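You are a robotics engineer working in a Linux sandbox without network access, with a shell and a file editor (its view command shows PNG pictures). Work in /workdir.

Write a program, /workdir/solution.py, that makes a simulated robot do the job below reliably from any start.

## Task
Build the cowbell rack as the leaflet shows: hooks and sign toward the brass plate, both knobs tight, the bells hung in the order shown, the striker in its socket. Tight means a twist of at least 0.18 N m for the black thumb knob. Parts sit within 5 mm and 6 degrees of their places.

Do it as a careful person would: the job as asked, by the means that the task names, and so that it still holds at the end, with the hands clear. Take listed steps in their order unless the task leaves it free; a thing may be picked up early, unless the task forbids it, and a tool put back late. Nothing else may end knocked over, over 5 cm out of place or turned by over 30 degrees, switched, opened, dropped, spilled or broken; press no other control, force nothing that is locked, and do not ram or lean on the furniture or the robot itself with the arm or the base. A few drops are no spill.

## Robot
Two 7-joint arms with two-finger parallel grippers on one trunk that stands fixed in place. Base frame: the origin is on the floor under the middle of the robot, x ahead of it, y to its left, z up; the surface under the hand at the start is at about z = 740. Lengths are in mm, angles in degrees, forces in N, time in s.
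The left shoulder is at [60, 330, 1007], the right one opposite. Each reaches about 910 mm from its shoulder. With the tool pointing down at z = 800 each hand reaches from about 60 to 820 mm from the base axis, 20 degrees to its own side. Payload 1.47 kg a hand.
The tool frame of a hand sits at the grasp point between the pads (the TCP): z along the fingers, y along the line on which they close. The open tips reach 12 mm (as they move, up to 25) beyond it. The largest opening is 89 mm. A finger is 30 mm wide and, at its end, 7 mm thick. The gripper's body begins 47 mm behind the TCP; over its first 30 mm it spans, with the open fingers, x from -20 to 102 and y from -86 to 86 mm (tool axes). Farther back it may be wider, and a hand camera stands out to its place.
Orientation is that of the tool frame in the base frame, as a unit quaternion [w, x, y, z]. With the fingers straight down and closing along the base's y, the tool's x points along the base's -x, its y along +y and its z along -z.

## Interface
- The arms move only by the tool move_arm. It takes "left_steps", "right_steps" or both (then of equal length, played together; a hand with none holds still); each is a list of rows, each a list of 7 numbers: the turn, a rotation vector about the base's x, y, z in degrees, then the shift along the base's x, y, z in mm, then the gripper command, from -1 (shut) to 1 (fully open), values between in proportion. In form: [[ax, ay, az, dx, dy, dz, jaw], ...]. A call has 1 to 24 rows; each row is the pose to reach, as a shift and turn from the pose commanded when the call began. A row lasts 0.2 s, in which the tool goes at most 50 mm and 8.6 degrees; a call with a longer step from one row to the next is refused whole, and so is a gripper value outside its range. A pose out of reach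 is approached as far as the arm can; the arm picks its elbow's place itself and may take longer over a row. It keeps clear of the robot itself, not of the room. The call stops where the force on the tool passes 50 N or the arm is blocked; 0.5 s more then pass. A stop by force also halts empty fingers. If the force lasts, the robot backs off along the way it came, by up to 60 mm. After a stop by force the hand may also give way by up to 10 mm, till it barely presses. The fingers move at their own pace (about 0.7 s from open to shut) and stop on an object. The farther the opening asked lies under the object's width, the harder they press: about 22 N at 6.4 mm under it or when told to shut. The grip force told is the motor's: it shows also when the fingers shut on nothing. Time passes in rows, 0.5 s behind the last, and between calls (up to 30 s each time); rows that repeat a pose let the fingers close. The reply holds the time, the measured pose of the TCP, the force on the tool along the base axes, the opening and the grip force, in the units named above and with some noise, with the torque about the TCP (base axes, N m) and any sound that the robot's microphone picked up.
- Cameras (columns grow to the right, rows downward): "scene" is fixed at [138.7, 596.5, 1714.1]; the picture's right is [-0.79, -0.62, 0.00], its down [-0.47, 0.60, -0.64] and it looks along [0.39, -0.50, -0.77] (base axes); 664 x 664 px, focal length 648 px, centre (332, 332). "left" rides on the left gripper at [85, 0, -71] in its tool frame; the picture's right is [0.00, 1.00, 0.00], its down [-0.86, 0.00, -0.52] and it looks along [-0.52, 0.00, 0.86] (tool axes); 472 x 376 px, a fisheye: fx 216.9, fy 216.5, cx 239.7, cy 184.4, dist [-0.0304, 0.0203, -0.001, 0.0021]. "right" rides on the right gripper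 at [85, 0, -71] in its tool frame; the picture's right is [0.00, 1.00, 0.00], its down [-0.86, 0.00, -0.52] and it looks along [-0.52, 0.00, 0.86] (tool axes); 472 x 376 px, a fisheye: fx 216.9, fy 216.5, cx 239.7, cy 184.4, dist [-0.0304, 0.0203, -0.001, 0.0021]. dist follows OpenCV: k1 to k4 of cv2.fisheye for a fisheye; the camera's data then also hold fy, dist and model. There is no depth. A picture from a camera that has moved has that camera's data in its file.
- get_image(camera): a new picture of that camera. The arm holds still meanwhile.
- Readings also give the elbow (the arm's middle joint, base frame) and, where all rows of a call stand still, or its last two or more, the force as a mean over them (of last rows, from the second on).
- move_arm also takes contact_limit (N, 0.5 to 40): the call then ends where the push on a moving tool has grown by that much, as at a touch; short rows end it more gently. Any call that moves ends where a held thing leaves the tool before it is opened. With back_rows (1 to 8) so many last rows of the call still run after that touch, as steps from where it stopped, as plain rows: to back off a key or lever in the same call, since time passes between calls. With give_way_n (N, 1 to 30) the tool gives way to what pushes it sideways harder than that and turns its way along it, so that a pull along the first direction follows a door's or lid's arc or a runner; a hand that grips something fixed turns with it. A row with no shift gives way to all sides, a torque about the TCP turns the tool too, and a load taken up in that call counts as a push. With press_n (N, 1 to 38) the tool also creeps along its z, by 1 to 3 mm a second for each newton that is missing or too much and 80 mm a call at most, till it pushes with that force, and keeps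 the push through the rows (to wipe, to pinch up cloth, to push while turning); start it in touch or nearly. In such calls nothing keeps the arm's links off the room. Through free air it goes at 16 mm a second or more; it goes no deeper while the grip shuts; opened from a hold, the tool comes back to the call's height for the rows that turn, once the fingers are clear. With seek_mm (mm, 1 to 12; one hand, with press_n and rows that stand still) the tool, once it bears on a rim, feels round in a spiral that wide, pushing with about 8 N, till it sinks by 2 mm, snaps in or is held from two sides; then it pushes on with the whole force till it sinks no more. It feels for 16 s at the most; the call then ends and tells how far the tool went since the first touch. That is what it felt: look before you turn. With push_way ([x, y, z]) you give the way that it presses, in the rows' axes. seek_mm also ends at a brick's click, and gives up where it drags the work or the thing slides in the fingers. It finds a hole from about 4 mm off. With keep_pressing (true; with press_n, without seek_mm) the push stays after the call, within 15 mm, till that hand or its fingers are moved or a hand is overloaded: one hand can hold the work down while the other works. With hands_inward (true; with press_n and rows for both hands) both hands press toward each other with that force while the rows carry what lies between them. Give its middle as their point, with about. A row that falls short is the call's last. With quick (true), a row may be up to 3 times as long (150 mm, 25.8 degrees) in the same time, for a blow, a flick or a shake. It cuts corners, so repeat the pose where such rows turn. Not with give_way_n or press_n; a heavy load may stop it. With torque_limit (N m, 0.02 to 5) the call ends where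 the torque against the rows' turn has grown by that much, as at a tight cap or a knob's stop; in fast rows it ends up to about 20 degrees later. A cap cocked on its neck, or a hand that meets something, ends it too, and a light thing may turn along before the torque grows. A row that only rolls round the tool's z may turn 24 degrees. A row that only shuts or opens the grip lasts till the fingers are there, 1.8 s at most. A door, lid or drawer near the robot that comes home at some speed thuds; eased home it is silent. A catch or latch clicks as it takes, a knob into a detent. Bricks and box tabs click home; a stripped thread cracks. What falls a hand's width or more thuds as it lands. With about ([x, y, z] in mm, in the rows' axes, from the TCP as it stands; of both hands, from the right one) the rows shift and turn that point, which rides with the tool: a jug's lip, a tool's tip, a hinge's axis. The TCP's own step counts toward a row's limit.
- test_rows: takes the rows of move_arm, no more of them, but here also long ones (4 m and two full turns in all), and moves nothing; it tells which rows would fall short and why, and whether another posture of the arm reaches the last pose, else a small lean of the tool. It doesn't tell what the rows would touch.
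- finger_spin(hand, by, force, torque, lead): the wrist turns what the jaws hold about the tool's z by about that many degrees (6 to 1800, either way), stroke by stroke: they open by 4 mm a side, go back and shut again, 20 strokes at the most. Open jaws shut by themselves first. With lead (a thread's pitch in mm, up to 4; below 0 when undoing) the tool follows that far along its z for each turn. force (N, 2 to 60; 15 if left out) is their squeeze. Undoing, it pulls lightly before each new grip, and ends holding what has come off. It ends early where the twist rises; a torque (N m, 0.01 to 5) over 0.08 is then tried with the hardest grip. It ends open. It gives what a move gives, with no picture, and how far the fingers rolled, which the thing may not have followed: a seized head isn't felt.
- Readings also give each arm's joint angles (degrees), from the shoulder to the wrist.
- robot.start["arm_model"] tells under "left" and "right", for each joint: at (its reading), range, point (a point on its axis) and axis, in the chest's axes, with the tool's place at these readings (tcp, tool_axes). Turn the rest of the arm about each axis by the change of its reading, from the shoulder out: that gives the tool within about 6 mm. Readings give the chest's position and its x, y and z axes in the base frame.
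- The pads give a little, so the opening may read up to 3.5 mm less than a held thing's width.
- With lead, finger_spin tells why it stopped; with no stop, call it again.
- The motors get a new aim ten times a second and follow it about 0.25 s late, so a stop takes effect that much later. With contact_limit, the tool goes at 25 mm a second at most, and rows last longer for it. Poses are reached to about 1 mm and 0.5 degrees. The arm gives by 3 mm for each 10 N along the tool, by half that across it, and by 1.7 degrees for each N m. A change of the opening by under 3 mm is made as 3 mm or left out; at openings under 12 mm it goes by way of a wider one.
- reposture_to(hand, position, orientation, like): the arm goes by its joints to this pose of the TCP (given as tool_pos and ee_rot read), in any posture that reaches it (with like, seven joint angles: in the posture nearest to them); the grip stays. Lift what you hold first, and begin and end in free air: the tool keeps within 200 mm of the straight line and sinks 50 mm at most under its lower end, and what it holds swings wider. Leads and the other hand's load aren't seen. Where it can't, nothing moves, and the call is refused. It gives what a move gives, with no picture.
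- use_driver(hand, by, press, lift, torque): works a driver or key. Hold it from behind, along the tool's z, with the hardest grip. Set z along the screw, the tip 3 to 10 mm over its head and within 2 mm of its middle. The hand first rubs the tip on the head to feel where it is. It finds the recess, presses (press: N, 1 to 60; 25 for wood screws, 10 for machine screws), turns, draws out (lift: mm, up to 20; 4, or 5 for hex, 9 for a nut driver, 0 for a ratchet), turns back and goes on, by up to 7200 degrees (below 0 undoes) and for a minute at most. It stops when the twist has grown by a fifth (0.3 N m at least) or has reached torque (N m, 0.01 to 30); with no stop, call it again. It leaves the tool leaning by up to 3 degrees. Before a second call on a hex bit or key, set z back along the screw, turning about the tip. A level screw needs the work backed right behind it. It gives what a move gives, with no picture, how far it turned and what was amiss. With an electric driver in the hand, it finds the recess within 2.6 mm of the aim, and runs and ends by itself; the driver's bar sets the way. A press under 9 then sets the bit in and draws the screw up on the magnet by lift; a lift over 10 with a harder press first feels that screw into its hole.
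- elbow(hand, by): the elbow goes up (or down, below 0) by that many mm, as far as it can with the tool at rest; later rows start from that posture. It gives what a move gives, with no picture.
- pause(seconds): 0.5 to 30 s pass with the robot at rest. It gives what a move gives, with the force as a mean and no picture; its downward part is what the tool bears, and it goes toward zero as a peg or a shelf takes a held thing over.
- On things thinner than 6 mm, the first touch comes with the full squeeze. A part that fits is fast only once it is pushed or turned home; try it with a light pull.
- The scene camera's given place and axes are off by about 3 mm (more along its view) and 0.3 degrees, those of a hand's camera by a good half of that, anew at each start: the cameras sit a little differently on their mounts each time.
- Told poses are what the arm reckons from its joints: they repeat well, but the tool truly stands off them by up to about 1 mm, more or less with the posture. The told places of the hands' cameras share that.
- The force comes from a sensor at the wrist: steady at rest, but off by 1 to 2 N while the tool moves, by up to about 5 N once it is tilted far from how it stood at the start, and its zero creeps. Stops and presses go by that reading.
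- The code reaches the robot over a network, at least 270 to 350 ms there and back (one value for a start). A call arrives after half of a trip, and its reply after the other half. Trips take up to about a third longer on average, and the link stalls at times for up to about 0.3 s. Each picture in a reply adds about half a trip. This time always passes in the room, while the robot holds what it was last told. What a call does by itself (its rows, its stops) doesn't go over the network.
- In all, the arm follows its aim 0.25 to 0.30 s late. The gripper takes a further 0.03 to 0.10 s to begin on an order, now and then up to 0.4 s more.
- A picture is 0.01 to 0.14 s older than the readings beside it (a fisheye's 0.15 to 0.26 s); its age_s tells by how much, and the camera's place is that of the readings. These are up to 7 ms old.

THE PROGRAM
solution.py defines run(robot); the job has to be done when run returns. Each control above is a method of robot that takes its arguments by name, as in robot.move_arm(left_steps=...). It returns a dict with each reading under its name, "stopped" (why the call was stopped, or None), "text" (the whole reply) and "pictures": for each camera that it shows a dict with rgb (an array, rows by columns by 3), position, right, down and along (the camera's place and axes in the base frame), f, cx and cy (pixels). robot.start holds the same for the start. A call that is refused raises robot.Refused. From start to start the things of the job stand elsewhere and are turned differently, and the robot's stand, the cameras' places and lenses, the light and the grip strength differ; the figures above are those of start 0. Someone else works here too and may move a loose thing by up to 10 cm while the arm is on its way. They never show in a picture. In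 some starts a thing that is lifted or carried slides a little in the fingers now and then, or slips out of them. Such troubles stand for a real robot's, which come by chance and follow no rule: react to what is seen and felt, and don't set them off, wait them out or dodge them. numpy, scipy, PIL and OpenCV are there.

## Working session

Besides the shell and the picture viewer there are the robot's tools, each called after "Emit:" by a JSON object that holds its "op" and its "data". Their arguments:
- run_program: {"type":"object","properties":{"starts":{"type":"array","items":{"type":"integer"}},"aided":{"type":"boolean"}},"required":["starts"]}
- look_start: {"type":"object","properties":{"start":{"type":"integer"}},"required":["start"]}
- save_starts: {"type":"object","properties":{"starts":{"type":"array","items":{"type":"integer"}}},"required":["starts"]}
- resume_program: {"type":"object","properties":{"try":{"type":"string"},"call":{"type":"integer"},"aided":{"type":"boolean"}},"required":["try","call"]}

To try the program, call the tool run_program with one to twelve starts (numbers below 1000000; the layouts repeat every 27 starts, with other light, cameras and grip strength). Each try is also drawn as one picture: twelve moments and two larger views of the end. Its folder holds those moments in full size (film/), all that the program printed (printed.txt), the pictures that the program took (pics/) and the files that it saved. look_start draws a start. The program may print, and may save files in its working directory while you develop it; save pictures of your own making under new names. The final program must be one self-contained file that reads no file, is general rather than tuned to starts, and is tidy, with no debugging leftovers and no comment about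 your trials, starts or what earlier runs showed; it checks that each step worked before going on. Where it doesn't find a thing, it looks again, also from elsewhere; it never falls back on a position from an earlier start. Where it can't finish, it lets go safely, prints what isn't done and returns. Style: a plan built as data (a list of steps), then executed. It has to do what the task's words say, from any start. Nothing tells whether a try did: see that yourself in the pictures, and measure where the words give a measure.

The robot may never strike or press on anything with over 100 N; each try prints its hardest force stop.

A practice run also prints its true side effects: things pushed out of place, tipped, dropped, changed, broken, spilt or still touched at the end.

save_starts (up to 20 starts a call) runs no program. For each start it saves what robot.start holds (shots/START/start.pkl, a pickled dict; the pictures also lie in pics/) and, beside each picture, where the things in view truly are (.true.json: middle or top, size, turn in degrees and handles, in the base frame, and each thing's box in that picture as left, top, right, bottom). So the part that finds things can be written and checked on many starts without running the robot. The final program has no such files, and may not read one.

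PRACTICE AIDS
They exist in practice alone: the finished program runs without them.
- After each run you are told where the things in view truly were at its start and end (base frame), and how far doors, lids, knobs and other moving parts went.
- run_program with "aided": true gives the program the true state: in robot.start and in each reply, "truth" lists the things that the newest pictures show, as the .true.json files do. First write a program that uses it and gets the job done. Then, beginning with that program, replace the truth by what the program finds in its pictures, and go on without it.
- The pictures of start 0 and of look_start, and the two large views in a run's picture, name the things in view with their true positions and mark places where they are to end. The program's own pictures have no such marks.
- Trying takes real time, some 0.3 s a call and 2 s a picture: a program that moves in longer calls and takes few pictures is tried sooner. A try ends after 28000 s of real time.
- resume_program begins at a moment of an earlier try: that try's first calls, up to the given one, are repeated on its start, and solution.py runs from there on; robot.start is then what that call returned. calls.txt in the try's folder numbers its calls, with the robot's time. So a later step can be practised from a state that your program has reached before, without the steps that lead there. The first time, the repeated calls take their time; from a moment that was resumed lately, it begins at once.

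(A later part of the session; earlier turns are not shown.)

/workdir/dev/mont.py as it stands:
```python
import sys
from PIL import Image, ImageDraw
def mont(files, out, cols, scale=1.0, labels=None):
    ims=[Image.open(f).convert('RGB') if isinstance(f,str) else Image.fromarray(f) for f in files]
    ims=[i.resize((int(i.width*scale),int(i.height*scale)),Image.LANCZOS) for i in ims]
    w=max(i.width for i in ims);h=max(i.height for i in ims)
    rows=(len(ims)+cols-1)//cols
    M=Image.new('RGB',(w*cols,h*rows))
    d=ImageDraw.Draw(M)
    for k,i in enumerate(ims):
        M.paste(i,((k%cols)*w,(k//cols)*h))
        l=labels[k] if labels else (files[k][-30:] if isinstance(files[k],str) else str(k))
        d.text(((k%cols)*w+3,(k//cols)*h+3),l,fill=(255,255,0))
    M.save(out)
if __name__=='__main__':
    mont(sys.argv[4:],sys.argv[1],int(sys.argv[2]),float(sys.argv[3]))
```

```bash
cd /workdir; grep -h "finger_spin" runs/026_start134/log.txt runs/026_start131/log.txt | sed -E 's/F \[.*w [0-9.]+//' | cut -c1-220 | head -12; grep -hE "left the tool" runs/026_start13*/log.txt | cut -c1-150; cat dev/data.py | head -60; ls dev
```

```text
[381 3778s]     finger_spin right {'by': 1080, 'force': 20, 'lead': 1.0, 'torque': 0.25} [ 625.1 -168.   960.1]    {'fingers rolled': 1060.0, 'strokes': 7}
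[382 3940s]     finger_spin right {'by': 1080, 'force': 20, 'lead': 1.0, 'torque': 0.25} [ 623.6 -166.4  957.5]    {'fingers rolled': 900.0, 'strokes': 6}
[383 4049s]     finger_spin right {'by': 1080, 'force': 20, 'lead': 1.0, 'torque': 0.25} [ 624.3 -166.4  957.7]  the twist at the wrist rose to the torque asked for  {'fingers rolled': 207.0, 'strokes': 4}
[408 4354s]     finger_spin left {'by': 1080, 'force': 20, 'lead': 1.0, 'torque': 0.25} [608.2 170.5 959. ]    {'fingers rolled': 1060.0, 'strokes': 7}
[409 4542s]     finger_spin left {'by': 1080, 'force': 20, 'lead': 1.0, 'torque': 0.25} [607.3 171.3 956.5]    {'fingers rolled': 910.0, 'strokes': 6}
[410 4680s]     finger_spin left {'by': 1080, 'force': 20, 'lead': 1.0, 'torque': 0.25} [607.3 170.7 956.7]  the twist at the wrist rose to the torque asked for  {'fingers rolled': 183.0, 'strokes': 4}
[732 7751s]     finger_spin left {'by': -1080, 'force': 20, 'lead': -1.0} [608.9 171.  957.5]    {'fingers rolled': -880.0, 'strokes': 6}
[733 7932s]     finger_spin left {'by': -1080, 'force': 20, 'lead': -1.0} [607.5 168.9 962.9]  it has come off its thread and is still held  {'fingers rolled': -540.0, 'strokes': 4}
[179 1519s]     finger_spin left {'by': 1080, 'force': 20, 'lead': 1.0, 'torque': 0.25} [639.5 256.5 959. ]    {'fingers rolled': 1080.0, 'strokes': 7}
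[180 1777s]     finger_spin left {'by': 1080, 'force': 20, 'lead': 1.0, 'torque': 0.25} [639.7 256.4 957.2]    {'fingers rolled': 900.0, 'strokes': 6}
[181 1910s]     finger_spin left {'by': 1080, 'force': 20, 'lead': 1.0, 'torque': 0.25} [639.7 257.  956.3]  the twist at the wrist rose to the torque asked for  {'fingers rolled': 185.0, 'strokes': 4}
[303 3182s]     finger_spin right {'by': 1080, 'force': 20, 'lead': 1.0, 'torque': 0.25} [654.4 -79.5 959.1]    {'fingers rolled': 1060.0, 'strokes': 7}
[41 445s]     move_arm right {} [ 667.7 -490.6  868.6] F [-0.3, 0.2, -0.6] T [-0.03, -0.04, 0.0] w 0.0 stopped in row 16 (right hand): the held thing 
[72 692s]     move_arm left {} [715.3 348.6 935.7] F [-0.2, -0.3, 1.4] T [0.07, -0.01, 0.01] w 5.5 stopped in row 3 (left hand): the held thing left t
[274 2507s]     move_arm right {} [603.7 -16.  984.8] F [-0.4, -0.4, -0.5] T [0.07, -0.06, -0.04] w 0.0 stopped in row 10 (right hand): the held thing
[584 5684s]     move_arm left {} [722.9 427.2 821.4] F [1.0, -0.8, -0.6] T [0.13, 0.12, 0.01] w 0.0 stopped in row 3 (left hand): the held thing left 
[695 6588s]     move_arm right {} [ 729.4 -257.6  907.5] F [-0.7, -0.2, -1.7] T [-0.03, -0.14, -0.07] w 0.0 stopped in row 4 (right hand): the held th
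import sys,pickle,json; sys.path.insert(0,'/workdir/dev')
from sol import *
from mont import mont
np.set_printoptions(suppress=True,precision=2,linewidth=170)
def tool(r,h): return pose(r[h+'_tool_pos'],Rotation.from_quat(r[h+'_ee_rot'],scalar_first=True).as_matrix())
def views_of(L,mounts=None):
    mounts=mounts or {h:Mount() for h in HANDS}
    return [View(r['pictures'][c],mounts[c],[(fingers(round(r[c+'_grip_width'])),tool(r,c),1.)]) for c,r in L if c!='scene']
def truth_of(items):
    out={};seen=set()
    for t in items:
        key=(t['name'],tuple(t['centre']))
        if key in seen: continue
        seen.add(key);n=t['name']
        k=[k for k in KINDS if k not in out and (k.split()[0] in n.split() if 'bell' in k else k.split()[-1] in n.split())]
        if not k: continue
        F=standing(*t['centre'][:2],t['foot_top_z'][0],t['yaw'])
        out[k[0]]=F@pose((0,21.5,0)) if k[0]=='beam' else F
    if 'holder' not in out and 'striker' in out: out['holder']=out['striker']@standing(0,0,-12,90)
    return out
def draw(v,things,scale=2,gamma=.8,only=None):
    im=cv2.resize(v.lens['rgb'][:315],None,fx=scale,fy=scale,interpolation=cv2.INTER_CUBIC);im=((im/255.)**gamma*255).astype('u1')
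    for n,F in things.items():
        if only and n not in only: continue
        e=v.edges(KINDS[n].shape,F,v.frame,screens_of(without(things,n)),2)
        for u in v.project(e[0],v.frame) if e else []: cv2.circle(im,tuple(np.rint((u+.5)*scale-.5).astype(int)),0,(0,255,255),-1)
    return im
import glob
def layout(s):
    items=[]
    for f in sorted(glob.glob(f'/workdir/shots/{s}/**/*.true.json',recursive=True)+glob.glob(f'/workdir/shots/{s+27}/**/*.true.json',recursive=True)*0):
        j=json.load(open(f));items+=j if isinstance(j,list) else j.get('things',[])
    return truth_of(items)
def world(s):
    T=layout(s)
    FT=pickle.load(open('/workdir/v/fits14.pkl','rb'))
    if 'leaflet' not in T: T['leaflet']=FT[s][0].get('leaflet') if s in FT and 'leaflet' in FT[s][0] else standing(T['base'][0,3]+235,T['base'][1,3],740,-90)
    xs=np.array([f[:2,3] for n,f in T.items() if n!='leaflet']);x0=min(xs[:,0].min()-25,T['base'][0,3]-290);y=T['base'][1,3]
    return T,np.array([(x0,y-660),(x0+710,y+620)])
def world(s):
    T=layout(s);LF=pickle.load(open('/workdir/v/leaf.pkl','rb'));b=T['base'][:2,3]
    if s in LF: T['leaflet'],tb=LF[s]
    else: T['leaflet']=standing(b[0]+250,b[1],740,-90);tb=np.array([(b[0]-290,b[1]-640),(b[0]+420,b[1]+640)])
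    return T,tb
__pycache__
data.py
dims.py
fitter.py
geo.py
hand0.py
lg.sh
lx.sh
mock.py
models0.py
mont.py
par.sh
quick.py
recs.py
shapes.py
showfit.py
sol.py
sol_x.py
sub.py
t_95.py
t_bias.py
t_bias2.py
t_cal.py
t_cal2.py
t_cal3.py
t_cast.py
t_class.py
t_cls.py
t_col.py
t_dbg.py
t_dbg2.py
t_drop.py
t_gmm.py
t_gmm2.py
t_grip.py
t_grip2.py
t_grip3.py
t_grip4.py
t_hold.py
t_insp.py
t_insp2.py
t_knobs.py
t_lay.py
t_lf.py
t_near.py
t_p.py
t_p2.py
t_plan.py
t_plan2.py
t_reach.py
t_recover.py
t_route.py
t_s103.py
t_scores.py
t_search.py
t_shove.py
t_slide.py
t_slides.py
t_survey.py
t_tilt.py
t_tones.py
t_undo.py
t_v.py
topmap.py
util.py
wrap.py
x_beam.py
x_helix.py
x_servo.py
x_survey.py
```

```bash
cd /workdir; cat src/40_vision.py
```

```text
# ---------------------------------------------------------------------------------------------------- vision

# Colours against the table's: the means and spreads of log(red * blue / green^2), log(red / blue) and log(brightness).
COLOURS = {
    'table': [((0, -0.02, 0.02), (0.045, 0.09, 0.13)), ((0, 0.07, -0.21), (0.055, 0.13, 0.27))],
    'slate': [((0.37, -0.1, -0.08), (0.06, 0.07, 0.11)), ((0.38, -0.07, -0.2), (0.065, 0.13, 0.2))],
    'black': [((0.27, -0.01, -1.54), (0.16, 0.22, 0.45)), ((0.3, -0.02, -0.71), (0.12, 0.17, 0.21))],
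    'white': [((0.28, 0.01, 0.6), (0.06, 0.09, 0.14)), ((0.31, 0.16, 0.49), (0.06, 0.11, 0.26)),
              ((0.21, -0.01, 0.33), (0.05, 0.12, 0.2))],
    'wood': [((0.07, 0.93, -0.32), (0.07, 0.16, 0.23)), ((0.14, 0.75, -0.01), (0.07, 0.16, 0.16)),
             ((0.17, 0.67, -0.22), (0.09, 0.19, 0.36)), ((0.24, 0.49, 0.35), (0.06, 0.17, 0.16)),
             ((-0.05, 1.23, -0.74), (0.15, 0.25, 0.37))],
    'yellow': [((-1.57, 2.57, -0.53), (0.36, 0.33, 0.25)), ((-0.62, 1.53, -0.29), (0.28, 0.35, 0.4)),
               ((-0.08, 0.71, 0.15), (0.13, 0.25, 0.32))],
    'red': [((1.86, 2.29, -1.28), (0.48, 0.38, 0.28)), ((1.18, 1.19, -0.47), (0.38, 0.42, 0.4))],
    'green': [((-2.02, -0.98, -1.06), (0.38, 0.44, 0.31)), ((-0.86, -0.31, -0.46), (0.4, 0.25, 0.48))],
}
LAYER = {colour: layer for layer, colour in enumerate([*COLOURS, 'paper'])}
ALIKE = np.float32([[1 if seen == sought or (seen, sought) == ('white', 'paper')
                     else 0.95 if sought == 'paper' and seen != 'table'
                     else 0.6 * ({seen, sought} in ({'slate', 'black'}, {'wood', 'yellow'}))
                     for sought in LAYER] for seen in COLOURS])
TONES = np.array([[1, -2, 1], [1, 0, -1], [1 / 3, 1 / 3, 1 / 3]], np.float32)
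TABLE_CORE = np.array([(490, -540), (990, 540)])
CONTRAST = np.array([[0.33, 0.34, 0.33], [0.8, -0.8, 0], [0.35, 0.35, -0.7]], np.float32)

# How far a fit may shift (mm) and turn (degrees) a thing, along and about the axes of its anchor.
RESTING = (5, 5, 0.03, 0.03, 0.03, 5)
LEVEL = (2, 2, 0.03, 0.03, 0.03, 0.6)
SEATED = (1, 1, 1, 1, 1, 2)
LOOSE = (5, 5, 5, 8, 8, 8)
PINCHED = {name: (0.6, 0.15, 3, 0.25, 0.5, 0.25) for name in KINDS}
PINCHED.update(beam=(0.6, 0.15, 3, 0.25, 2, 0.25), striker=(0.3, 0.3, 3, 2, 2, 0.25))
SWUNG = (4, 0.15, 4, 0.25, 6, 0.25)
VIEW_SLACK = (0.6, 0.6, 0.6, 0.1, 0.1, 0.1)


def twist(values):
    return pose(values[..., :3], turn(values[..., 3:6]))


@dataclass(eq=False)
class Guess:
    """Where a thing is thought to be, and how far off that may be; the anchor is level at its middle if not given.

    The riders are things that move with it, as (name, pose in its frame).
    """
    name: str
    frame: np.ndarray
    freedom: tuple = RESTING
    anchor: np.ndarray = None
    riders: tuple = ()

    def __post_init__(self):
        self.shape = KINDS[self.name].shape
        if self.anchor is None:
            self.anchor = pose(carry(self.frame, self.shape.middle))

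    def moved(self, values):
        return self.anchor @ twist(values) @ inverse(self.anchor) @ self.frame

    def placed(self, frame):
        """The poses of the thing and its riders, if it is at this one."""
        return {self.name: frame, **{name: frame @ seat for name, seat in self.riders}}


class Mount:
    """How a camera truly sits against its told place, how well that is known, and how it renders the table."""

    def __init__(self):
        self.error, self.table_colour = np.zeros(6), None
        self.forget()

    def forget(self):
        self.information = np.diag(1 / np.array([2, 2, 2, 0.25, 0.25, 0.25]) ** 2)


class View:
    """A hand camera's picture. `screens` are the robot's own parts in it, as (shape, pose, margin)."""

    def __init__(self, picture, mount, screens):
        self.lens, self.mount, self.screens, self.slack = picture, mount, screens, np.zeros(6)
        left, _, right = np.linalg.svd(np.array([picture[key] for key in ('right', 'down', 'along')], float).T)
        self.told = pose(picture['position'], left @ right)
        rgb = np.asarray(picture['rgb'], np.float32)
        self.image = cv2.GaussianBlur(rgb @ CONTRAST.T, (0, 0), 0.6)
        rows, columns = np.indices(rgb.shape[:2])
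        x, y = (columns + 0.5 - picture['cx']) / picture['f'], (rows + 0.5 - picture['cy']) / picture['fy']
        angles = np.interp(np.hypot(x, y), self.spread(np.linspace(0, 1.5, 80)), np.linspace(0, 1.5, 80))
        self.rays = np.dstack([unit(np.dstack([x, y])) * np.sin(angles)[..., None], np.cos(angles)])[1::3, 1::3]
        self.valid = (np.hypot(x, y) < 1.05) & (rows > 2) & (y < 0.555)
        self.clear = self.valid & ~self.covered(screens)
        self.colours = self.classify(np.log(cv2.GaussianBlur(rgb, (0, 0), 0.8) + 10))

    @property
    def frame(self):
        """The camera's pose, with the slack that the latest fit has found."""
        return self.told @ twist(self.mount.error + self.slack)

    def spread(self, angles):
        return angles * np.polyval([*self.lens['dist'][::-1], 1], angles ** 2)

    def project(self, points, frame):
        local = (points - frame[:3, 3]) @ frame[:3, :3]
        aside = np.maximum(np.hypot(local[..., 0], local[..., 1]), 1e-9)
        scale = self.spread(np.minimum(np.arctan2(aside, local[..., 2]), 1.5)) / aside
        focus, centre = (self.lens['f'], self.lens['fy']), (self.lens['cx'] - 0.5, self.lens['cy'] - 0.5)
        return local[..., :2] * scale[..., None] * focus + centre

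    @staticmethod
    def pick(image, pixels, *layers):
        """The image's values at the pixels."""
        column, row = np.moveaxis(np.rint(pixels).astype(int), -1, 0)
        return image[(row.clip(0, image.shape[0] - 1), column.clip(0, image.shape[1] - 1), *layers)]

    def covered(self, screens):
        """Which pixels show one of the shapes."""
        frame = self.frame
        return self.enlarged(hidden(frame[:3, 3], carry(frame, 3000 * self.rays.reshape(-1, 3)), screens))

    def enlarged(self, values):
        """Values for the rays, which go through every third pixel, as values for all pixels."""
        image = values.reshape(self.rays.shape[:2]).repeat(3, 0).repeat(3, 1)
        return np.pad(image, (0, 2), 'edge')[:self.valid.shape[0], :self.valid.shape[1]]

    def table_spots(self):
        """Where the rays meet the table's plane."""
        rays, eye = self.rays @ self.frame[:3, :3].T, self.frame[:3, 3]
        return eye + rays * (eye[2] - TABLE) / np.maximum(-rays[..., 2:], 1e-3)

    def classify(self, logs):
        """At each pixel, how likely each colour is. A camera's first picture has to show mostly table."""
        tones, clear = logs @ TONES.T, self.clear[1::3, 1::3]
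        samples, inward = tones[1::3, 1::3][clear], inside(TABLE_CORE, self.table_spots()[clear])
        if self.mount.table_colour is None:
            self.mount.table_colour = np.median(samples[inward > 0], 0)
        for _ in range(2):
            bare = (inward > -150) & np.all(abs(samples - self.mount.table_colour) < (0.11, 0.3, 1.2), 1)
            if bare.sum() > 400:
                self.mount.table_colour = np.median(samples[bare], 0)
        tones = (tones - self.mount.table_colour).astype(np.float32)
        likely = np.dstack([sum(np.exp(-0.5 * np.sum(((tones - mean) / spread) ** 2, 2)) / np.prod(spread)
                                for mean, spread in np.float32(blobs)) for blobs in COLOURS.values()])
        return np.float16(likely @ ALIKE / (likely.sum(2, keepdims=True) + 0.15))

    def evidence(self, things, table):
        """At each pixel, how much speaks for or against a thing of each colour, besides the known things.

        A last layer tells how much the pixel has a say.
        """
        colours, unexplained = np.float32(self.colours), np.ones(self.clear.shape, np.float32)
        for colour, layer in LAYER.items():
            parts = [(KINDS[name].shape.parts.get(colour), frame, 20 if colour == 'paper' else 3)
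                     for name, frame in things.items()]
            unexplained -= colours[..., layer] * self.covered([part for part in parts if part[0]])
        telling = self.enlarged(np.where(inside(table, self.table_spots()) > 0, 1, 0.25))
        gains = colours * np.float32(1 + telling[..., None]) - 1 - colours[..., [LAYER['table']]]
        return np.float16(np.dstack([gains, np.ones(self.clear.shape)]) * (unexplained.clip(0) * self.clear)[..., None])

    def shows(self, points, frame, screens):
        """The pixels of the points, and which of them can be seen."""
        pixels = self.project(points, frame)
        seen = self.pick(self.valid, pixels)
        seen[seen] = ~hidden(frame[:3, 3], points[seen], [*self.screens, *screens])
        return pixels, seen

    def edges(self, shape, place, frame, screens, reach):
        """A shape's edge points that show, and the picture's edges near them.

        Gives the points, how a point's shift moves it across its edge in the picture, the offsets and strengths
        of the picture's edges, and each point's weight. The unit is a pixel, or more for a thing that is close.
        """
        points, steps, first, second, creased = shape.edges
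        rays = carry(inverse(place), frame[:3, 3]) - points
        first, second = dot(rays, first) > 0, dot(rays, second) > 0
        index = np.flatnonzero((first != second) | (creased & first & second))
        pixels, seen = self.shows(carry(place, points[index]), frame, [(shape, place, -0.15), *screens])
        points, steps, pixels = carry(place, points[index[seen]]), steps[index[seen]], pixels[seen]
        if len(points) < 8:
            return None
        slopes = np.stack([self.project(points + 0.1 * axis, frame) - pixels for axis in np.eye(3)], 2) * 10
        zoom = np.clip(self.lens['f'] / length(points - frame[:3, 3]) / 1.5, 1, 2)[:, None]
        slopes /= zoom[..., None]
        along = np.einsum('nij,nj->ni', slopes, steps @ place[:3, :3].T)
        across = unit(along)[:, ::-1] * (1, -1)
        offsets = np.arange(-reach - 1.5, reach + 1.6, 0.5)
        lines = pixels[:, None] + offsets[:, None] * (zoom * across)[:, None]
        profile = sum(cv2.remap(self.image, np.float32(lines + side * unit(along)[:, None]), None, cv2.INTER_CUBIC,
                                borderMode=cv2.BORDER_REPLICATE) for side in (-1.3, 0, 1.3)) / 3
        change = length(profile[:, 4:] - profile[:, :-4])
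        before, here, after = change[:, :-2], change[:, 1:-1], change[:, 2:]
        peak = (here > before) & (here >= after)
        offsets = offsets[3:-3] + peak * 0.25 * (before - after) / np.minimum(before - 2 * here + after, -1e-6)
        contrast = (here / np.sqrt(np.maximum(profile[:, 3:-3, 0] + 30, 20)) / 1.6) ** 3
        strength = peak * contrast / (contrast + 1)
        best = np.argsort(-strength, 1)[:, :4]
        return (points, np.einsum('ni,nij->nj', across, slopes), np.take_along_axis(offsets, best, 1),
                np.take_along_axis(strength, best, 1), np.minimum(length(along) / 3, 1.5))


def hidden(eye, points, screens):
    result = np.zeros(len(points), bool)
    for shape, frame, margin in screens:
        back = inverse(frame)
        result |= shape.hides(carry(back, eye), carry(back, points), margin)
    return result


def screens_of(things):
    return [(KINDS[name].shape, frame, -0.1) for name, frame in things.items()]


def without(things, *names):
    return {name: frame for name, frame in things.items() if name not in names}


def fit(views, guesses, things, calibrate=False, reach=6):
    """The poses at which the guessed things' edges best meet those in the views; the other things may hide them."""
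    mounts = list(dict.fromkeys(view.mount for view in views))
    first_mount = 6 * len(guesses)
    first_view = first_mount + 6 * len(mounts)
    freedom = np.concatenate([guess.freedom for guess in guesses] + [np.full(6 * len(mounts), 1e-3)]
                             + [VIEW_SLACK] * len(views))
    prior, values = np.diag(1 / freedom ** 2), np.zeros(len(freedom))
    slots = {mount: first_mount + 6 * i + np.arange(6) for i, mount in enumerate(mounts)}
    for mount in mounts if calibrate else ():
        prior[np.ix_(slots[mount], slots[mount])] = mount.information

    def rates(points, slopes, frame):
        local = slopes @ frame[:3, :3]
        return np.c_[local, np.radians(np.cross(carry(inverse(frame), points), local))]

    for span, wide, narrow in ((reach, reach / 2, 1.8), (4, 1.5, 1), (3, 1, 0.7), (2, 0.6, 0.5))[2 * (reach < 4):]:
        placed = [(i, *thing) for i, guess in enumerate(guesses)
                  for thing in guess.placed(guess.moved(values[6 * i:])).items()]
        now, blocks = {**things, **{name: place for _, name, place in placed}}, []
        for (v, view), (i, name, place) in product(enumerate(views), placed):
            own = first_view + 6 * v + np.arange(6)
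            frame = view.told @ twist(view.mount.error + values[slots[view.mount]] + values[own])
            found = view.edges(KINDS[name].shape, place, frame, screens_of(without(now, name)), span)
            if found:
                points, slopes, *rest = found
                camera = -rates(points, slopes, frame)
                blocks.append((np.r_[6 * i + np.arange(6), slots[view.mount], own],
                               np.c_[rates(points, slopes, guesses[i].anchor), camera, camera], *rest))
        step = np.zeros(len(values))
        for scatter in np.linspace(wide, narrow, 5):
            information, pull = prior.copy(), -prior @ values
            for columns, rate, offsets, strength, weight in blocks:
                belief = strength * np.exp(-0.5 * ((offsets - (rate @ step[columns])[:, None]) / scatter) ** 2)
                belief *= weight[:, None] / (belief.sum(1, keepdims=True) + 0.25) / (4 * scatter ** 2)
                information[np.ix_(columns, columns)] += (rate.T * belief.sum(1)) @ rate
                pull[columns] += rate.T @ dot(belief, offsets)
            step = np.linalg.solve(information, pull)
        values += step
    for view, slack in zip(views, values[first_view:].reshape(-1, 6)):
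        view.slack = slack
    for mount in mounts if calibrate else ():
        mount.error = mount.error + values[slots[mount]]
        mount.information = np.linalg.inv(np.linalg.inv(information)[np.ix_(slots[mount], slots[mount])])
    return [guess.moved(values[6 * i:]) for i, guess in enumerate(guesses)]
```

```bash
cd /workdir; cat dev/recs.py; ls runs/026_start130/o{081,126,134,220}* runs/026_start135/o{711,721,758}* runs/026_start133/o1[12]* 2>/dev/null; python dev/mont.py /tmp/m.png 2 0.8 runs/026_start130/o081_first_post.jpg runs/026_start130/o126_second_post.jpg runs/026_start130/o134_second_post.jpg runs/026_start135/o711_striker.jpg runs/026_start135/o721_striker.jpg runs/026_start135/o758_striker.jpg; python -c "
from PIL import Image; im=Image.open('/tmp/m.png'); print(im.size)"
```

```text
from data import *
import os
def load(run):
    if os.path.exists(f'/workdir/runs/{run}/rec.stream'):
        R=[]
        with open(f'/workdir/runs/{run}/rec.stream','rb') as f:
            while True:
                try: R.append(pickle.load(f))
                except EOFError: return R
    R=pickle.load(open(f'/workdir/runs/{run}/rec.pkl','rb'));return [r for r in R if 'tool' in r]
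def view(r,mount=None):
    if mount is None: mount=Mount();mount.error=r['mount']
    return View(r['pic'],mount,[(fingers(round(r['width'])),r['tool'],1.)])
runs/026_start130/o081_first_post.jpg
runs/026_start130/o126_second_post.jpg
runs/026_start130/o134_second_post.jpg
runs/026_start130/o220_second_post.jpg
runs/026_start133/o112_second_post.jpg
runs/026_start133/o118_second_post.jpg
runs/026_start135/o711_striker.jpg
runs/026_start135/o721_striker.jpg
runs/026_start135/o758_striker.jpg
(2264, 1131)
```

View /tmp/m.png

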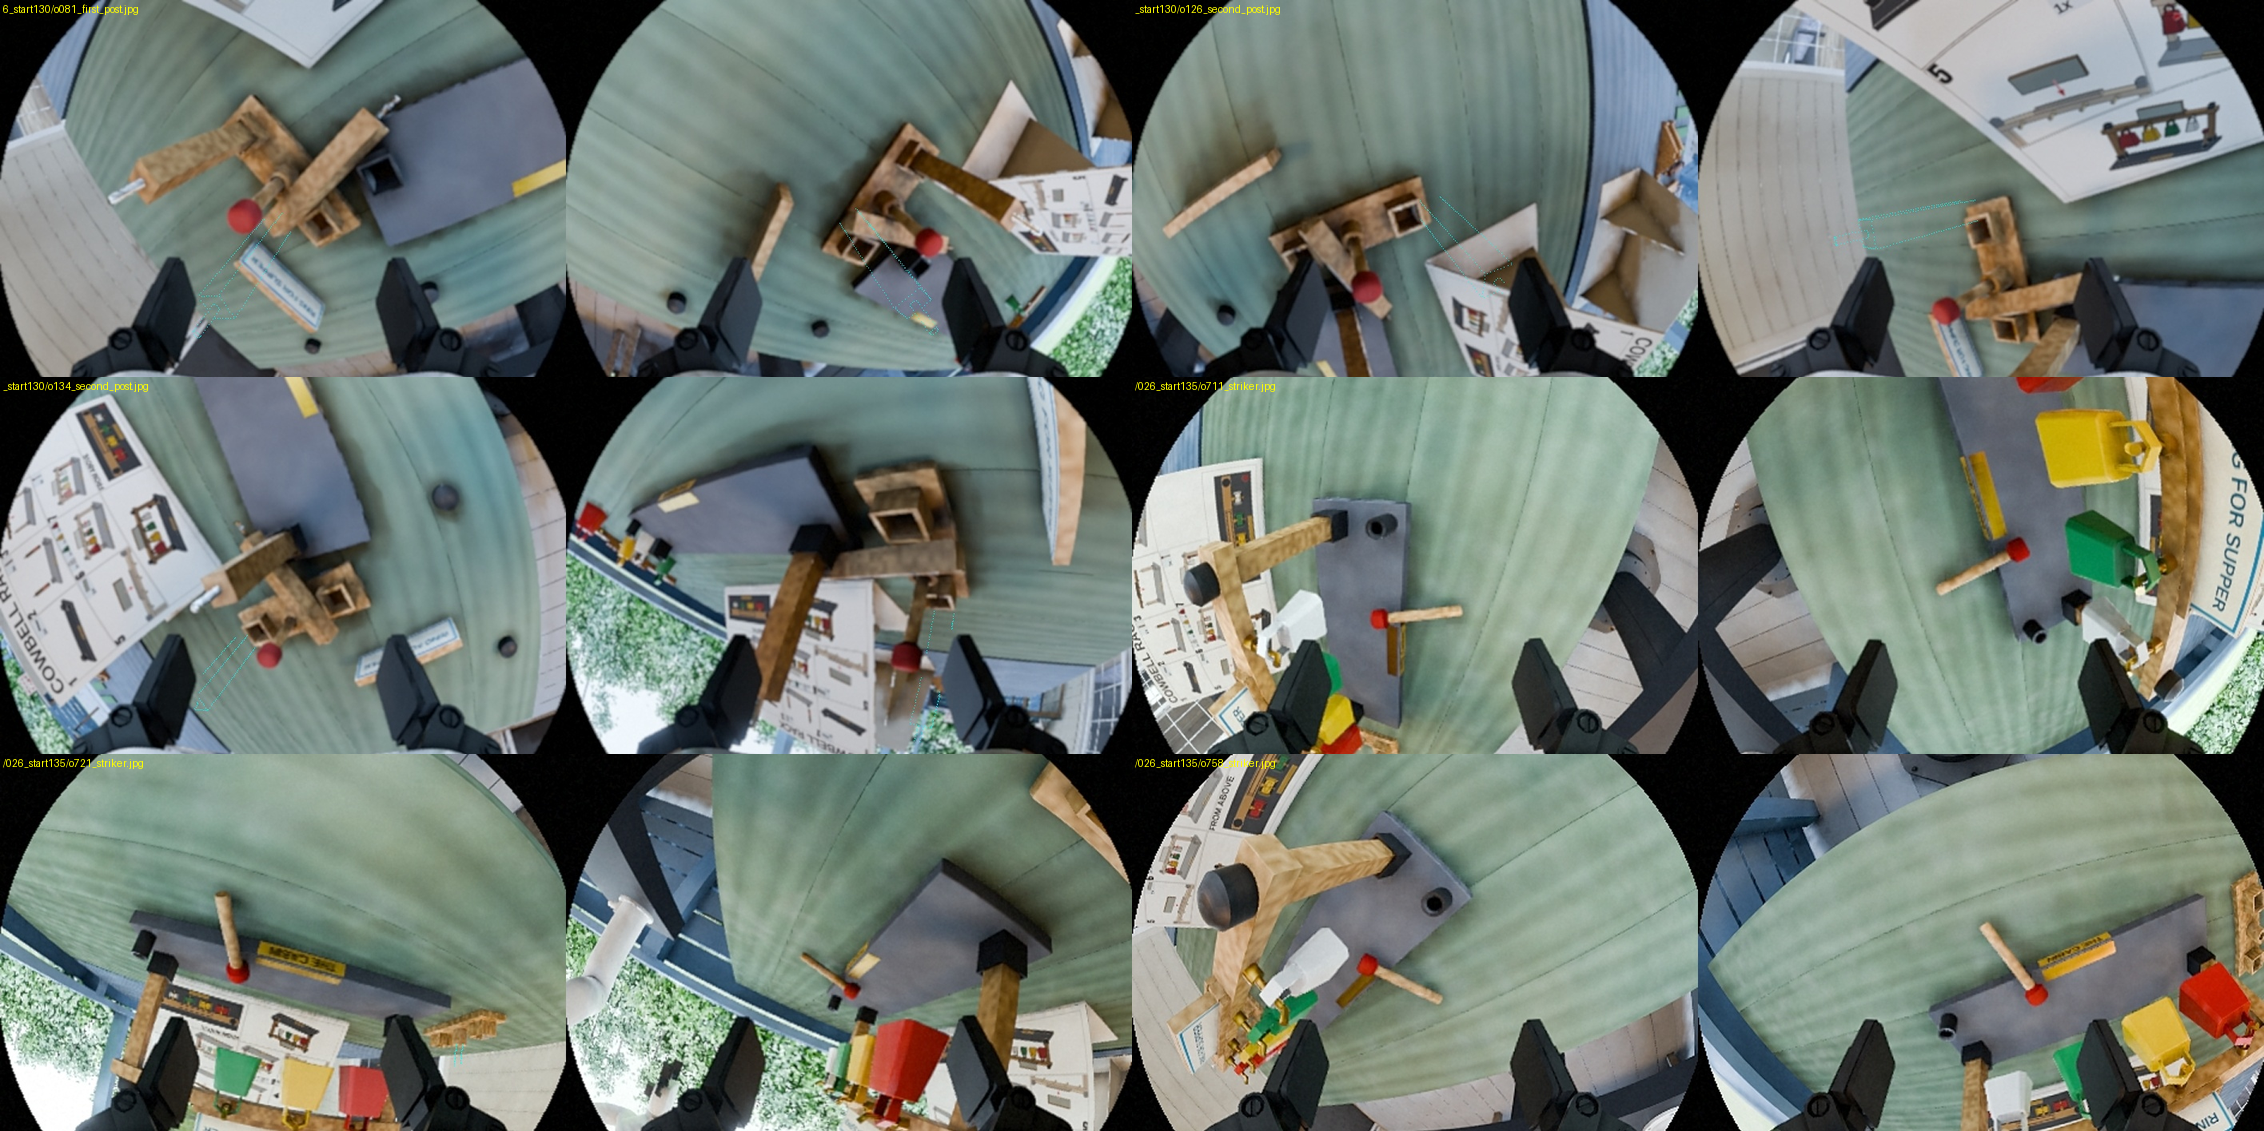

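```bash
cd /workdir; cat src/10_geometry.py src/00_head.py; sed -n 1,60p src/60_arms.py; cat src/55_sliding.py
```

```text
# ---------------------------------------------------------------------------------------------------- geometry

def turn(vector):
    """Rotation matrix of a rotation vector, or of many."""
    return Rotation.from_rotvec(np.array(vector, float), degrees=True).as_matrix()


def turn_of(matrix):
    """Rotation vector of a rotation matrix or a pose, or of many."""
    return Rotation.from_matrix(matrix[..., :3, :3]).as_rotvec(degrees=True)


def pose(at=(0, 0, 0), axes=np.eye(3)):
    at = np.asarray(at, float)
    result = np.zeros(np.broadcast_shapes(at.shape[:-1], axes.shape[:-2]) + (4, 4))
    result[..., :3, :3], result[..., :3, 3], result[..., 3, 3] = axes, at, 1
    return result


def standing(x, y, z, yaw=0.0):
    return pose((x, y, z), turn((0, 0, yaw)))


def inverse(frame):
    return np.linalg.inv(frame)


def carry(frame, points):
    """Points given in a frame, in the frame's parent."""
    return np.asarray(points, float) @ frame[:3, :3].T + frame[:3, 3]


def shifted(frame, by):
    return pose(frame[..., :3, 3] + by, frame[..., :3, :3])


def length(vectors, axis=-1):
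    return np.linalg.norm(vectors, axis=axis)


def unit(vectors):
    return np.asarray(vectors, float) / np.maximum(length(vectors), 1e-9)[..., None]


def dot(a, b):
    return np.sum(a * b, -1)


def angle_between(a, b):
    return np.degrees(np.arctan2(length(np.cross(a, b)), dot(a, b)))


def swing(a, b):
    """The least rotation that takes one direction to another, as a rotation vector."""
    return unit(np.cross(a, b)) * angle_between(a, b)[..., None]


def bearing(vectors):
    return np.degrees(np.arctan2(vectors[..., 1], vectors[..., 0]))


def wrap(angle):
    return (angle + 180) % 360 - 180


def gap(a, b):
    """Distance and angle between two poses."""
    return length(a[:3, 3] - b[:3, 3]), length(turn_of(a[:3, :3] @ b[:3, :3].T))


def between(a, b, share):
    return pose(a[:3, 3] + share * (b - a)[:3, 3], turn(share * turn_of(b[:3, :3] @ a[:3, :3].T)) @ a[:3, :3])


def inside(bounds, points):
    """How far the points lie inside a rectangle, given by its least and its greatest x and y."""
    return np.minimum(points[..., :2] - bounds[0], bounds[1] - points[..., :2]).min(-1)
"""Builds the cowbell rack.

Every part has a solid model. The hand cameras find the parts by colour and measure them by their edges; a planner
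picks the hand, the grasp and the way; PLAN, near the end of the file, lists the steps. Lengths are in mm, angles
in degrees, and a pose is a 4 x 4 matrix.
"""
from contextlib import suppress
from dataclasses import dataclass, replace
from functools import cached_property, lru_cache
from itertools import product

import cv2
import numpy as np
from scipy.sparse.csgraph import dijkstra
from scipy.spatial import ConvexHull
from scipy.spatial.transform import Rotation

TABLE = 740.0
UP = np.array([0.0, 0.0, 1.0])
HANDS = ('left', 'right')
SIDE = {'left': 1, 'right': -1}


class Trouble(Exception):
    """A step went wrong; it may work when tried again."""
# ---------------------------------------------------------------------------------------------------- the arms

class Arms:
    """The robot, moved by poses of its tools. `aims` are the commanded poses, from which the rows count."""

    def __init__(self, robot):
        self.robot, self.readings = robot, robot.start
        self.aims = {hand: self.tool(hand) for hand in HANDS}
        self.jaws = dict.fromkeys(HANDS, FULL_OPENING)
        self.mounts = {hand: Mount() for hand in HANDS}
        self.balked = set()

    def call(self, arm, control, **arguments):
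        """Works a control of an arm, and tells why it stopped early, if it did."""
        try:
            self.readings = getattr(self.robot, control)(**arguments)
        except self.robot.Refused as refusal:
            raise Trouble(f'{control} was refused: {refusal}') from None
        self.aims[arm] = self.tool(arm)
        return self.readings['stopped'] or ''

    def tool(self, hand):
        w, x, y, z = self.readings[f'{hand}_ee_rot']
        return pose(self.readings[f'{hand}_tool_pos'], Rotation.from_quat((x, y, z, w)).as_matrix())

    def width(self, hand):
        return self.readings[f'{hand}_grip_width']

    def torque(self, hand):
        return np.array(self.readings[f'{hand}_torque'])

    def parked(self, hand):
        return max(gap(self.tool(hand), PARK[hand])) < 5

    def look(self, hand):
        picture = self.robot.get_image(camera=hand)['pictures'][hand]
        return View(picture, self.mounts[hand], [(fingers(round(self.width(hand))), self.tool(hand), 1.0)])

    def play(self, hand, tools, **options):
        """One call that takes the tool through the poses and lets it come to rest."""
        aim, tools = self.aims[hand], np.array([*tools, tools[-1]])
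        rows = np.c_[turn_of(tools[:, :3, :3] @ aim[:3, :3].T), tools[:, :3, 3] - aim[:3, 3],
                     np.full(len(tools), min(2 * self.jaws[hand] / FULL_OPENING - 1, 1))]
        stopped = self.call(hand, 'move_arm', **{f'{hand}_steps': rows.tolist()}, **options)
        if 'left the tool' in stopped:
            raise Trouble(f'a part slipped out of the {hand} hand')
        if not stopped and 'press_n' not in options:
            self.aims[hand] = tools[-1]
        return stopped

    def way(self, hand, goal):
        """The tool's stance and its change on the shortest way to a pose."""
        start = stance_of(hand, self.tool(hand))
        change = stance_of(hand, goal) - start
        change[3] = wrap(change[3])
        return start, change

    def move(self, hand, goal):
        """Moves straight through free air, setting off and arriving softly, and corrects what it misses by."""
        distance, angle = gap(self.aims[hand], goal)
# ---------------------------------------------------------------------------------------------------- sliding things

def buildable(scene, base):
    """Whether the hands reach every place of the rack with ease if the base stands at this pose."""
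    bare = Scene({'base': base, 'leaflet': scene.things['leaflet'], 'holder': scene.things['holder']}, scene.table)
    stages = sorted(bare.stages(), key=lambda stage: not stage[1].spun)
    return all(any(effort < 125 for effort in stage.efforts(step.part, station, check))
               for check in (False, True) for step, station, stage in stages)


def hemmed_in(scene):
    """The loose parts that the rack would make hard to get at."""
    for step, _, stage in scene.stages():
        source = Station(scene.things[step.part], 45 * UP[None])
        if min(stage.efforts(step.part, source)) > max(min(scene.efforts(step.part, source)) + 30, 130):
            yield step.part


def pulled(base, first, second, drift):
    """The base's pose when its ends have come so far toward the robot, straight across it or drifting aside."""
    way = turn(drift * UP) @ base[:3, 1] * -np.sign(base[0, 1])
    a, b = carry(base, [(-POST_X, 0, 0), (POST_X, 0, 0)]) + np.outer((first, second), way)
    return standing(*(a + b) / 2, bearing(b - a))


def slide_goal(scene):
    """The nearest pose of the base at which the rack can be built, and the poses that it passes on the way."""
    base, shape = scene.things['base'], KINDS['base'].shape
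    fixtures = boxes_of([(KINDS[name].shape, scene.things[name]) for name in ('leaflet', 'holder')])
    pulls = [pull for pull in product(range(0, 300, 15), range(0, 300, 15), (0, -20, 20)) if np.ptp(pull[:2]) < 110]
    for a, b, drift in sorted(pulls, key=lambda pull: max(pull[:2]) + 0.5 * min(pull[:2]) + 2 * abs(pull[2])):
        way = np.array([pulled(base, share * (a + 12), share * (b + 12), drift) for share in np.linspace(0, 1, 9)])
        room = clearance((way[:, None] @ shape.boxes[0], shape.boxes[1]), fixtures)
        if (room.min() > min(room[0] - 1, 12) and inside(scene.table, carry(way[-1], shape.corners)).min() > 0
                and buildable(scene, pulled(base, a, b, drift))):
            return way
    raise Trouble('there is no place in reach for the base')


def stroke(scene, goal):
    """The next pull toward the goal, with shut fingers behind a socket or the plate: hand, first and last pose."""
    base, fingers_at = scene.things['base'], gripper(0).edges[0]
    side = np.sign(base[0, 1])
    behind = side * base[:3, 1]
    ends = np.array([(-POST_X, 0, 0), (POST_X, 0, 0)])
    needs = carry(goal, ends) - carry(base, ends)
    end = np.argmax(needs @ -behind)
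    pull = unit(needs[end] * (1, 1, 0)) * min(length(needs[end]), np.ptp(needs @ behind) + 45, 65)
    hooks = [((ends[end, 0], POST_Y + side * 15.3, SOCKET_TOP), PLATE), ((ends[end, 0] * 0.9, side * 62, PLATE), 0)]
    hooks += [((STRIKER_AT[0], STRIKER_AT[1] + side * 11, 48), PLATE + 7)] if end else []
    options = []
    for hand, (edge, floor), yaw, lean, share in product(HANDS, hooks, range(0, 360, 90), range(0, 56, 5), (1, 0.5)):
        edge = carry(base, edge)
        axes = tool_axes(bearing(behind) + yaw, lean * unit(np.cross(edge - shoulder(hand), UP)))
        points = fingers_at @ axes.T
        height = TABLE + floor + 5 - points[:, 2].min()
        low = points[points[:, 2] + height < edge[2] + 2]
        at = edge + (5 - (low @ behind).min()) * behind - (low @ base[:3, 0]).mean() * base[:3, 0]
        first = pose((*at[:2], height), axes)
        last = shifted(first, share * pull - 5 * behind)
        postures = Postures(hand, np.array([first, shifted(first, 45 * UP), last, shifted(last, 45 * UP)]))
        if postures.slack().min() > -6:
            boxes = postures.boxes(gripper(0))
            room = min(clearance(boxes, scene.obstacles(hand), 14)[:2].min(),
                       clearance(boxes, scene.obstacles(hand, 'base'), 14).min())
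            if room > 2.5:
                cost = postures.strain().max() + 25 * (yaw % 180 > 0) - 5 * room - 80 * share
                options.append((cost, hand, first, last))
    if not options:
        raise Trouble('no hand can get behind the base')
    return min(options, key=lambda option: option[0])[1:]


def awkwardness(scene, name, spots):
    """How bad spots are for taking a part up: near the rack, other things or the table's edge, or far away."""
    reach = np.min([length((spots - shoulder(hand))[:, :2]) for hand in HANDS], 0)
    gaps = [KINDS[other].shape.distance(carry(inverse(frame), spots))
            for other, frame in without(scene.things, name, 'base').items()]
    base = scene.things['base']
    rack = inside(PLATE_BOUNDS * ((1, 1), (1, 10)), carry(inverse(base), spots) * (1, np.sign(base[0, 1]), 1))
    return ((110 + rack).clip(0)
            + (70 - np.min(gaps, 0)).clip(0) + 2 * (100 - inside(scene.table, spots)).clip(0)
            + 0.5 * (reach - 520).clip(0))


def shoves(scene, name, push):
    """The ways to push a part so far with shut fingers: cost, hand, and its poses from outside to the end."""
    axes = np.array([tool_axes(way + yaw, lean * turn(way * UP)[:, 0]) for way in range(0, 360, 15)
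                     for yaw in range(0, 360, 90) for lean in (5, 25, 40, 48, 54, 60)])
    shape, along, across = KINDS[name].shape, unit(push), unit(np.cross(UP, push))
    core, part = carry(scene.things[name], shape.core), carry(scene.things[name], shape.edges[0])
    aside, top = (part - core) @ across, part[:, 2].max()
    rear = ((part - core) @ along)[abs(aside) < 20].min()
    points, tips = ((values - 20 * UP) @ axes.transpose(0, 2, 1)
                    for values in (gripper(0).edges[0][::3], ring(15.5, 12, fingertip(0))))
    abreast = abs(points @ across) < min(abs(aside).max(), 35)
    for hand, floor in product(HANDS, (TABLE, TABLE + PLATE)):
        heights = floor + 4 - tips[..., 2].min(1)
        fronts = np.where(abreast & (points[..., 2] + heights[:, None] < top), points @ along, -100).max(1)
        first = backed(pose(np.c_[core[:2] + np.outer(rear - 5 - fronts, along[:2]), heights], axes), 20)
        first = first[Postures(hand, first).slack() > -3]
        touch = Postures(hand, shifted(first, 12 * along)).boxes(gripper(0))
        first = first[clearance(touch, boxes_of([(shape, scene.things[name])])) < -1]
        for lift in (0, top - floor) if top > floor + 9 and len(first) else ():
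            over = shifted(first, lift * UP)
            stops = np.stack([backed(over, 100), over, first, shifted(first, push + 5 * along)], 1)
            costs = np.zeros(len(stops))
            for stage, share in product((2, 1, 0), (0, 1, 0.5, 0.25, 0.75)):
                postures = Postures(hand, stops[:, stage] * (1 - share) + stops[:, stage + 1] * share)
                room = clearance(postures.boxes(gripper(0)), scene.obstacles(hand, stage == 2 and name), 14)
                fine = (room > 2) & (postures.slack() > -3)
                stops, costs = stops[fine], np.maximum(costs, postures.strain() + 5 * (14 - room))[fine]
            yield from ((cost + lift, hand, way) for cost, way in zip(costs, stops))


def shove(scene, name):
    """The hand and the poses of a push that gets a part out into the open, or at least no deeper in."""
    frame, shape = scene.things[name], KINDS[name].shape
    others = boxes_of([(KINDS[other].shape, at) for other, at in without(scene.things, name).items()])
    pushes = np.array([travel * turn(way * UP)[:, 0] for way in range(0, 360, 20) for travel in (30, 60, 100)])
    core = carry(frame, shape.core)
    gains = awkwardness(scene, name, core[None]) - awkwardness(scene, name, core + pushes)
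    for i in np.argsort(scene.random.uniform(0, 20, len(pushes)) - gains):
        way = shifted(frame, np.linspace(0, pushes[i], 12) + 3 * UP)
        room = clearance((way[:, None] @ shape.boxes[0], shape.boxes[1]), others)
        free = room.min() > np.clip(room[0], -12, 1) - 1
        options = list(shoves(scene, name, pushes[i])) if free and gains[i] > -5 else []
        if options:
            return min(options, key=lambda option: option[0])[1:]
    raise Trouble(f'no hand can get at the {name}')
```

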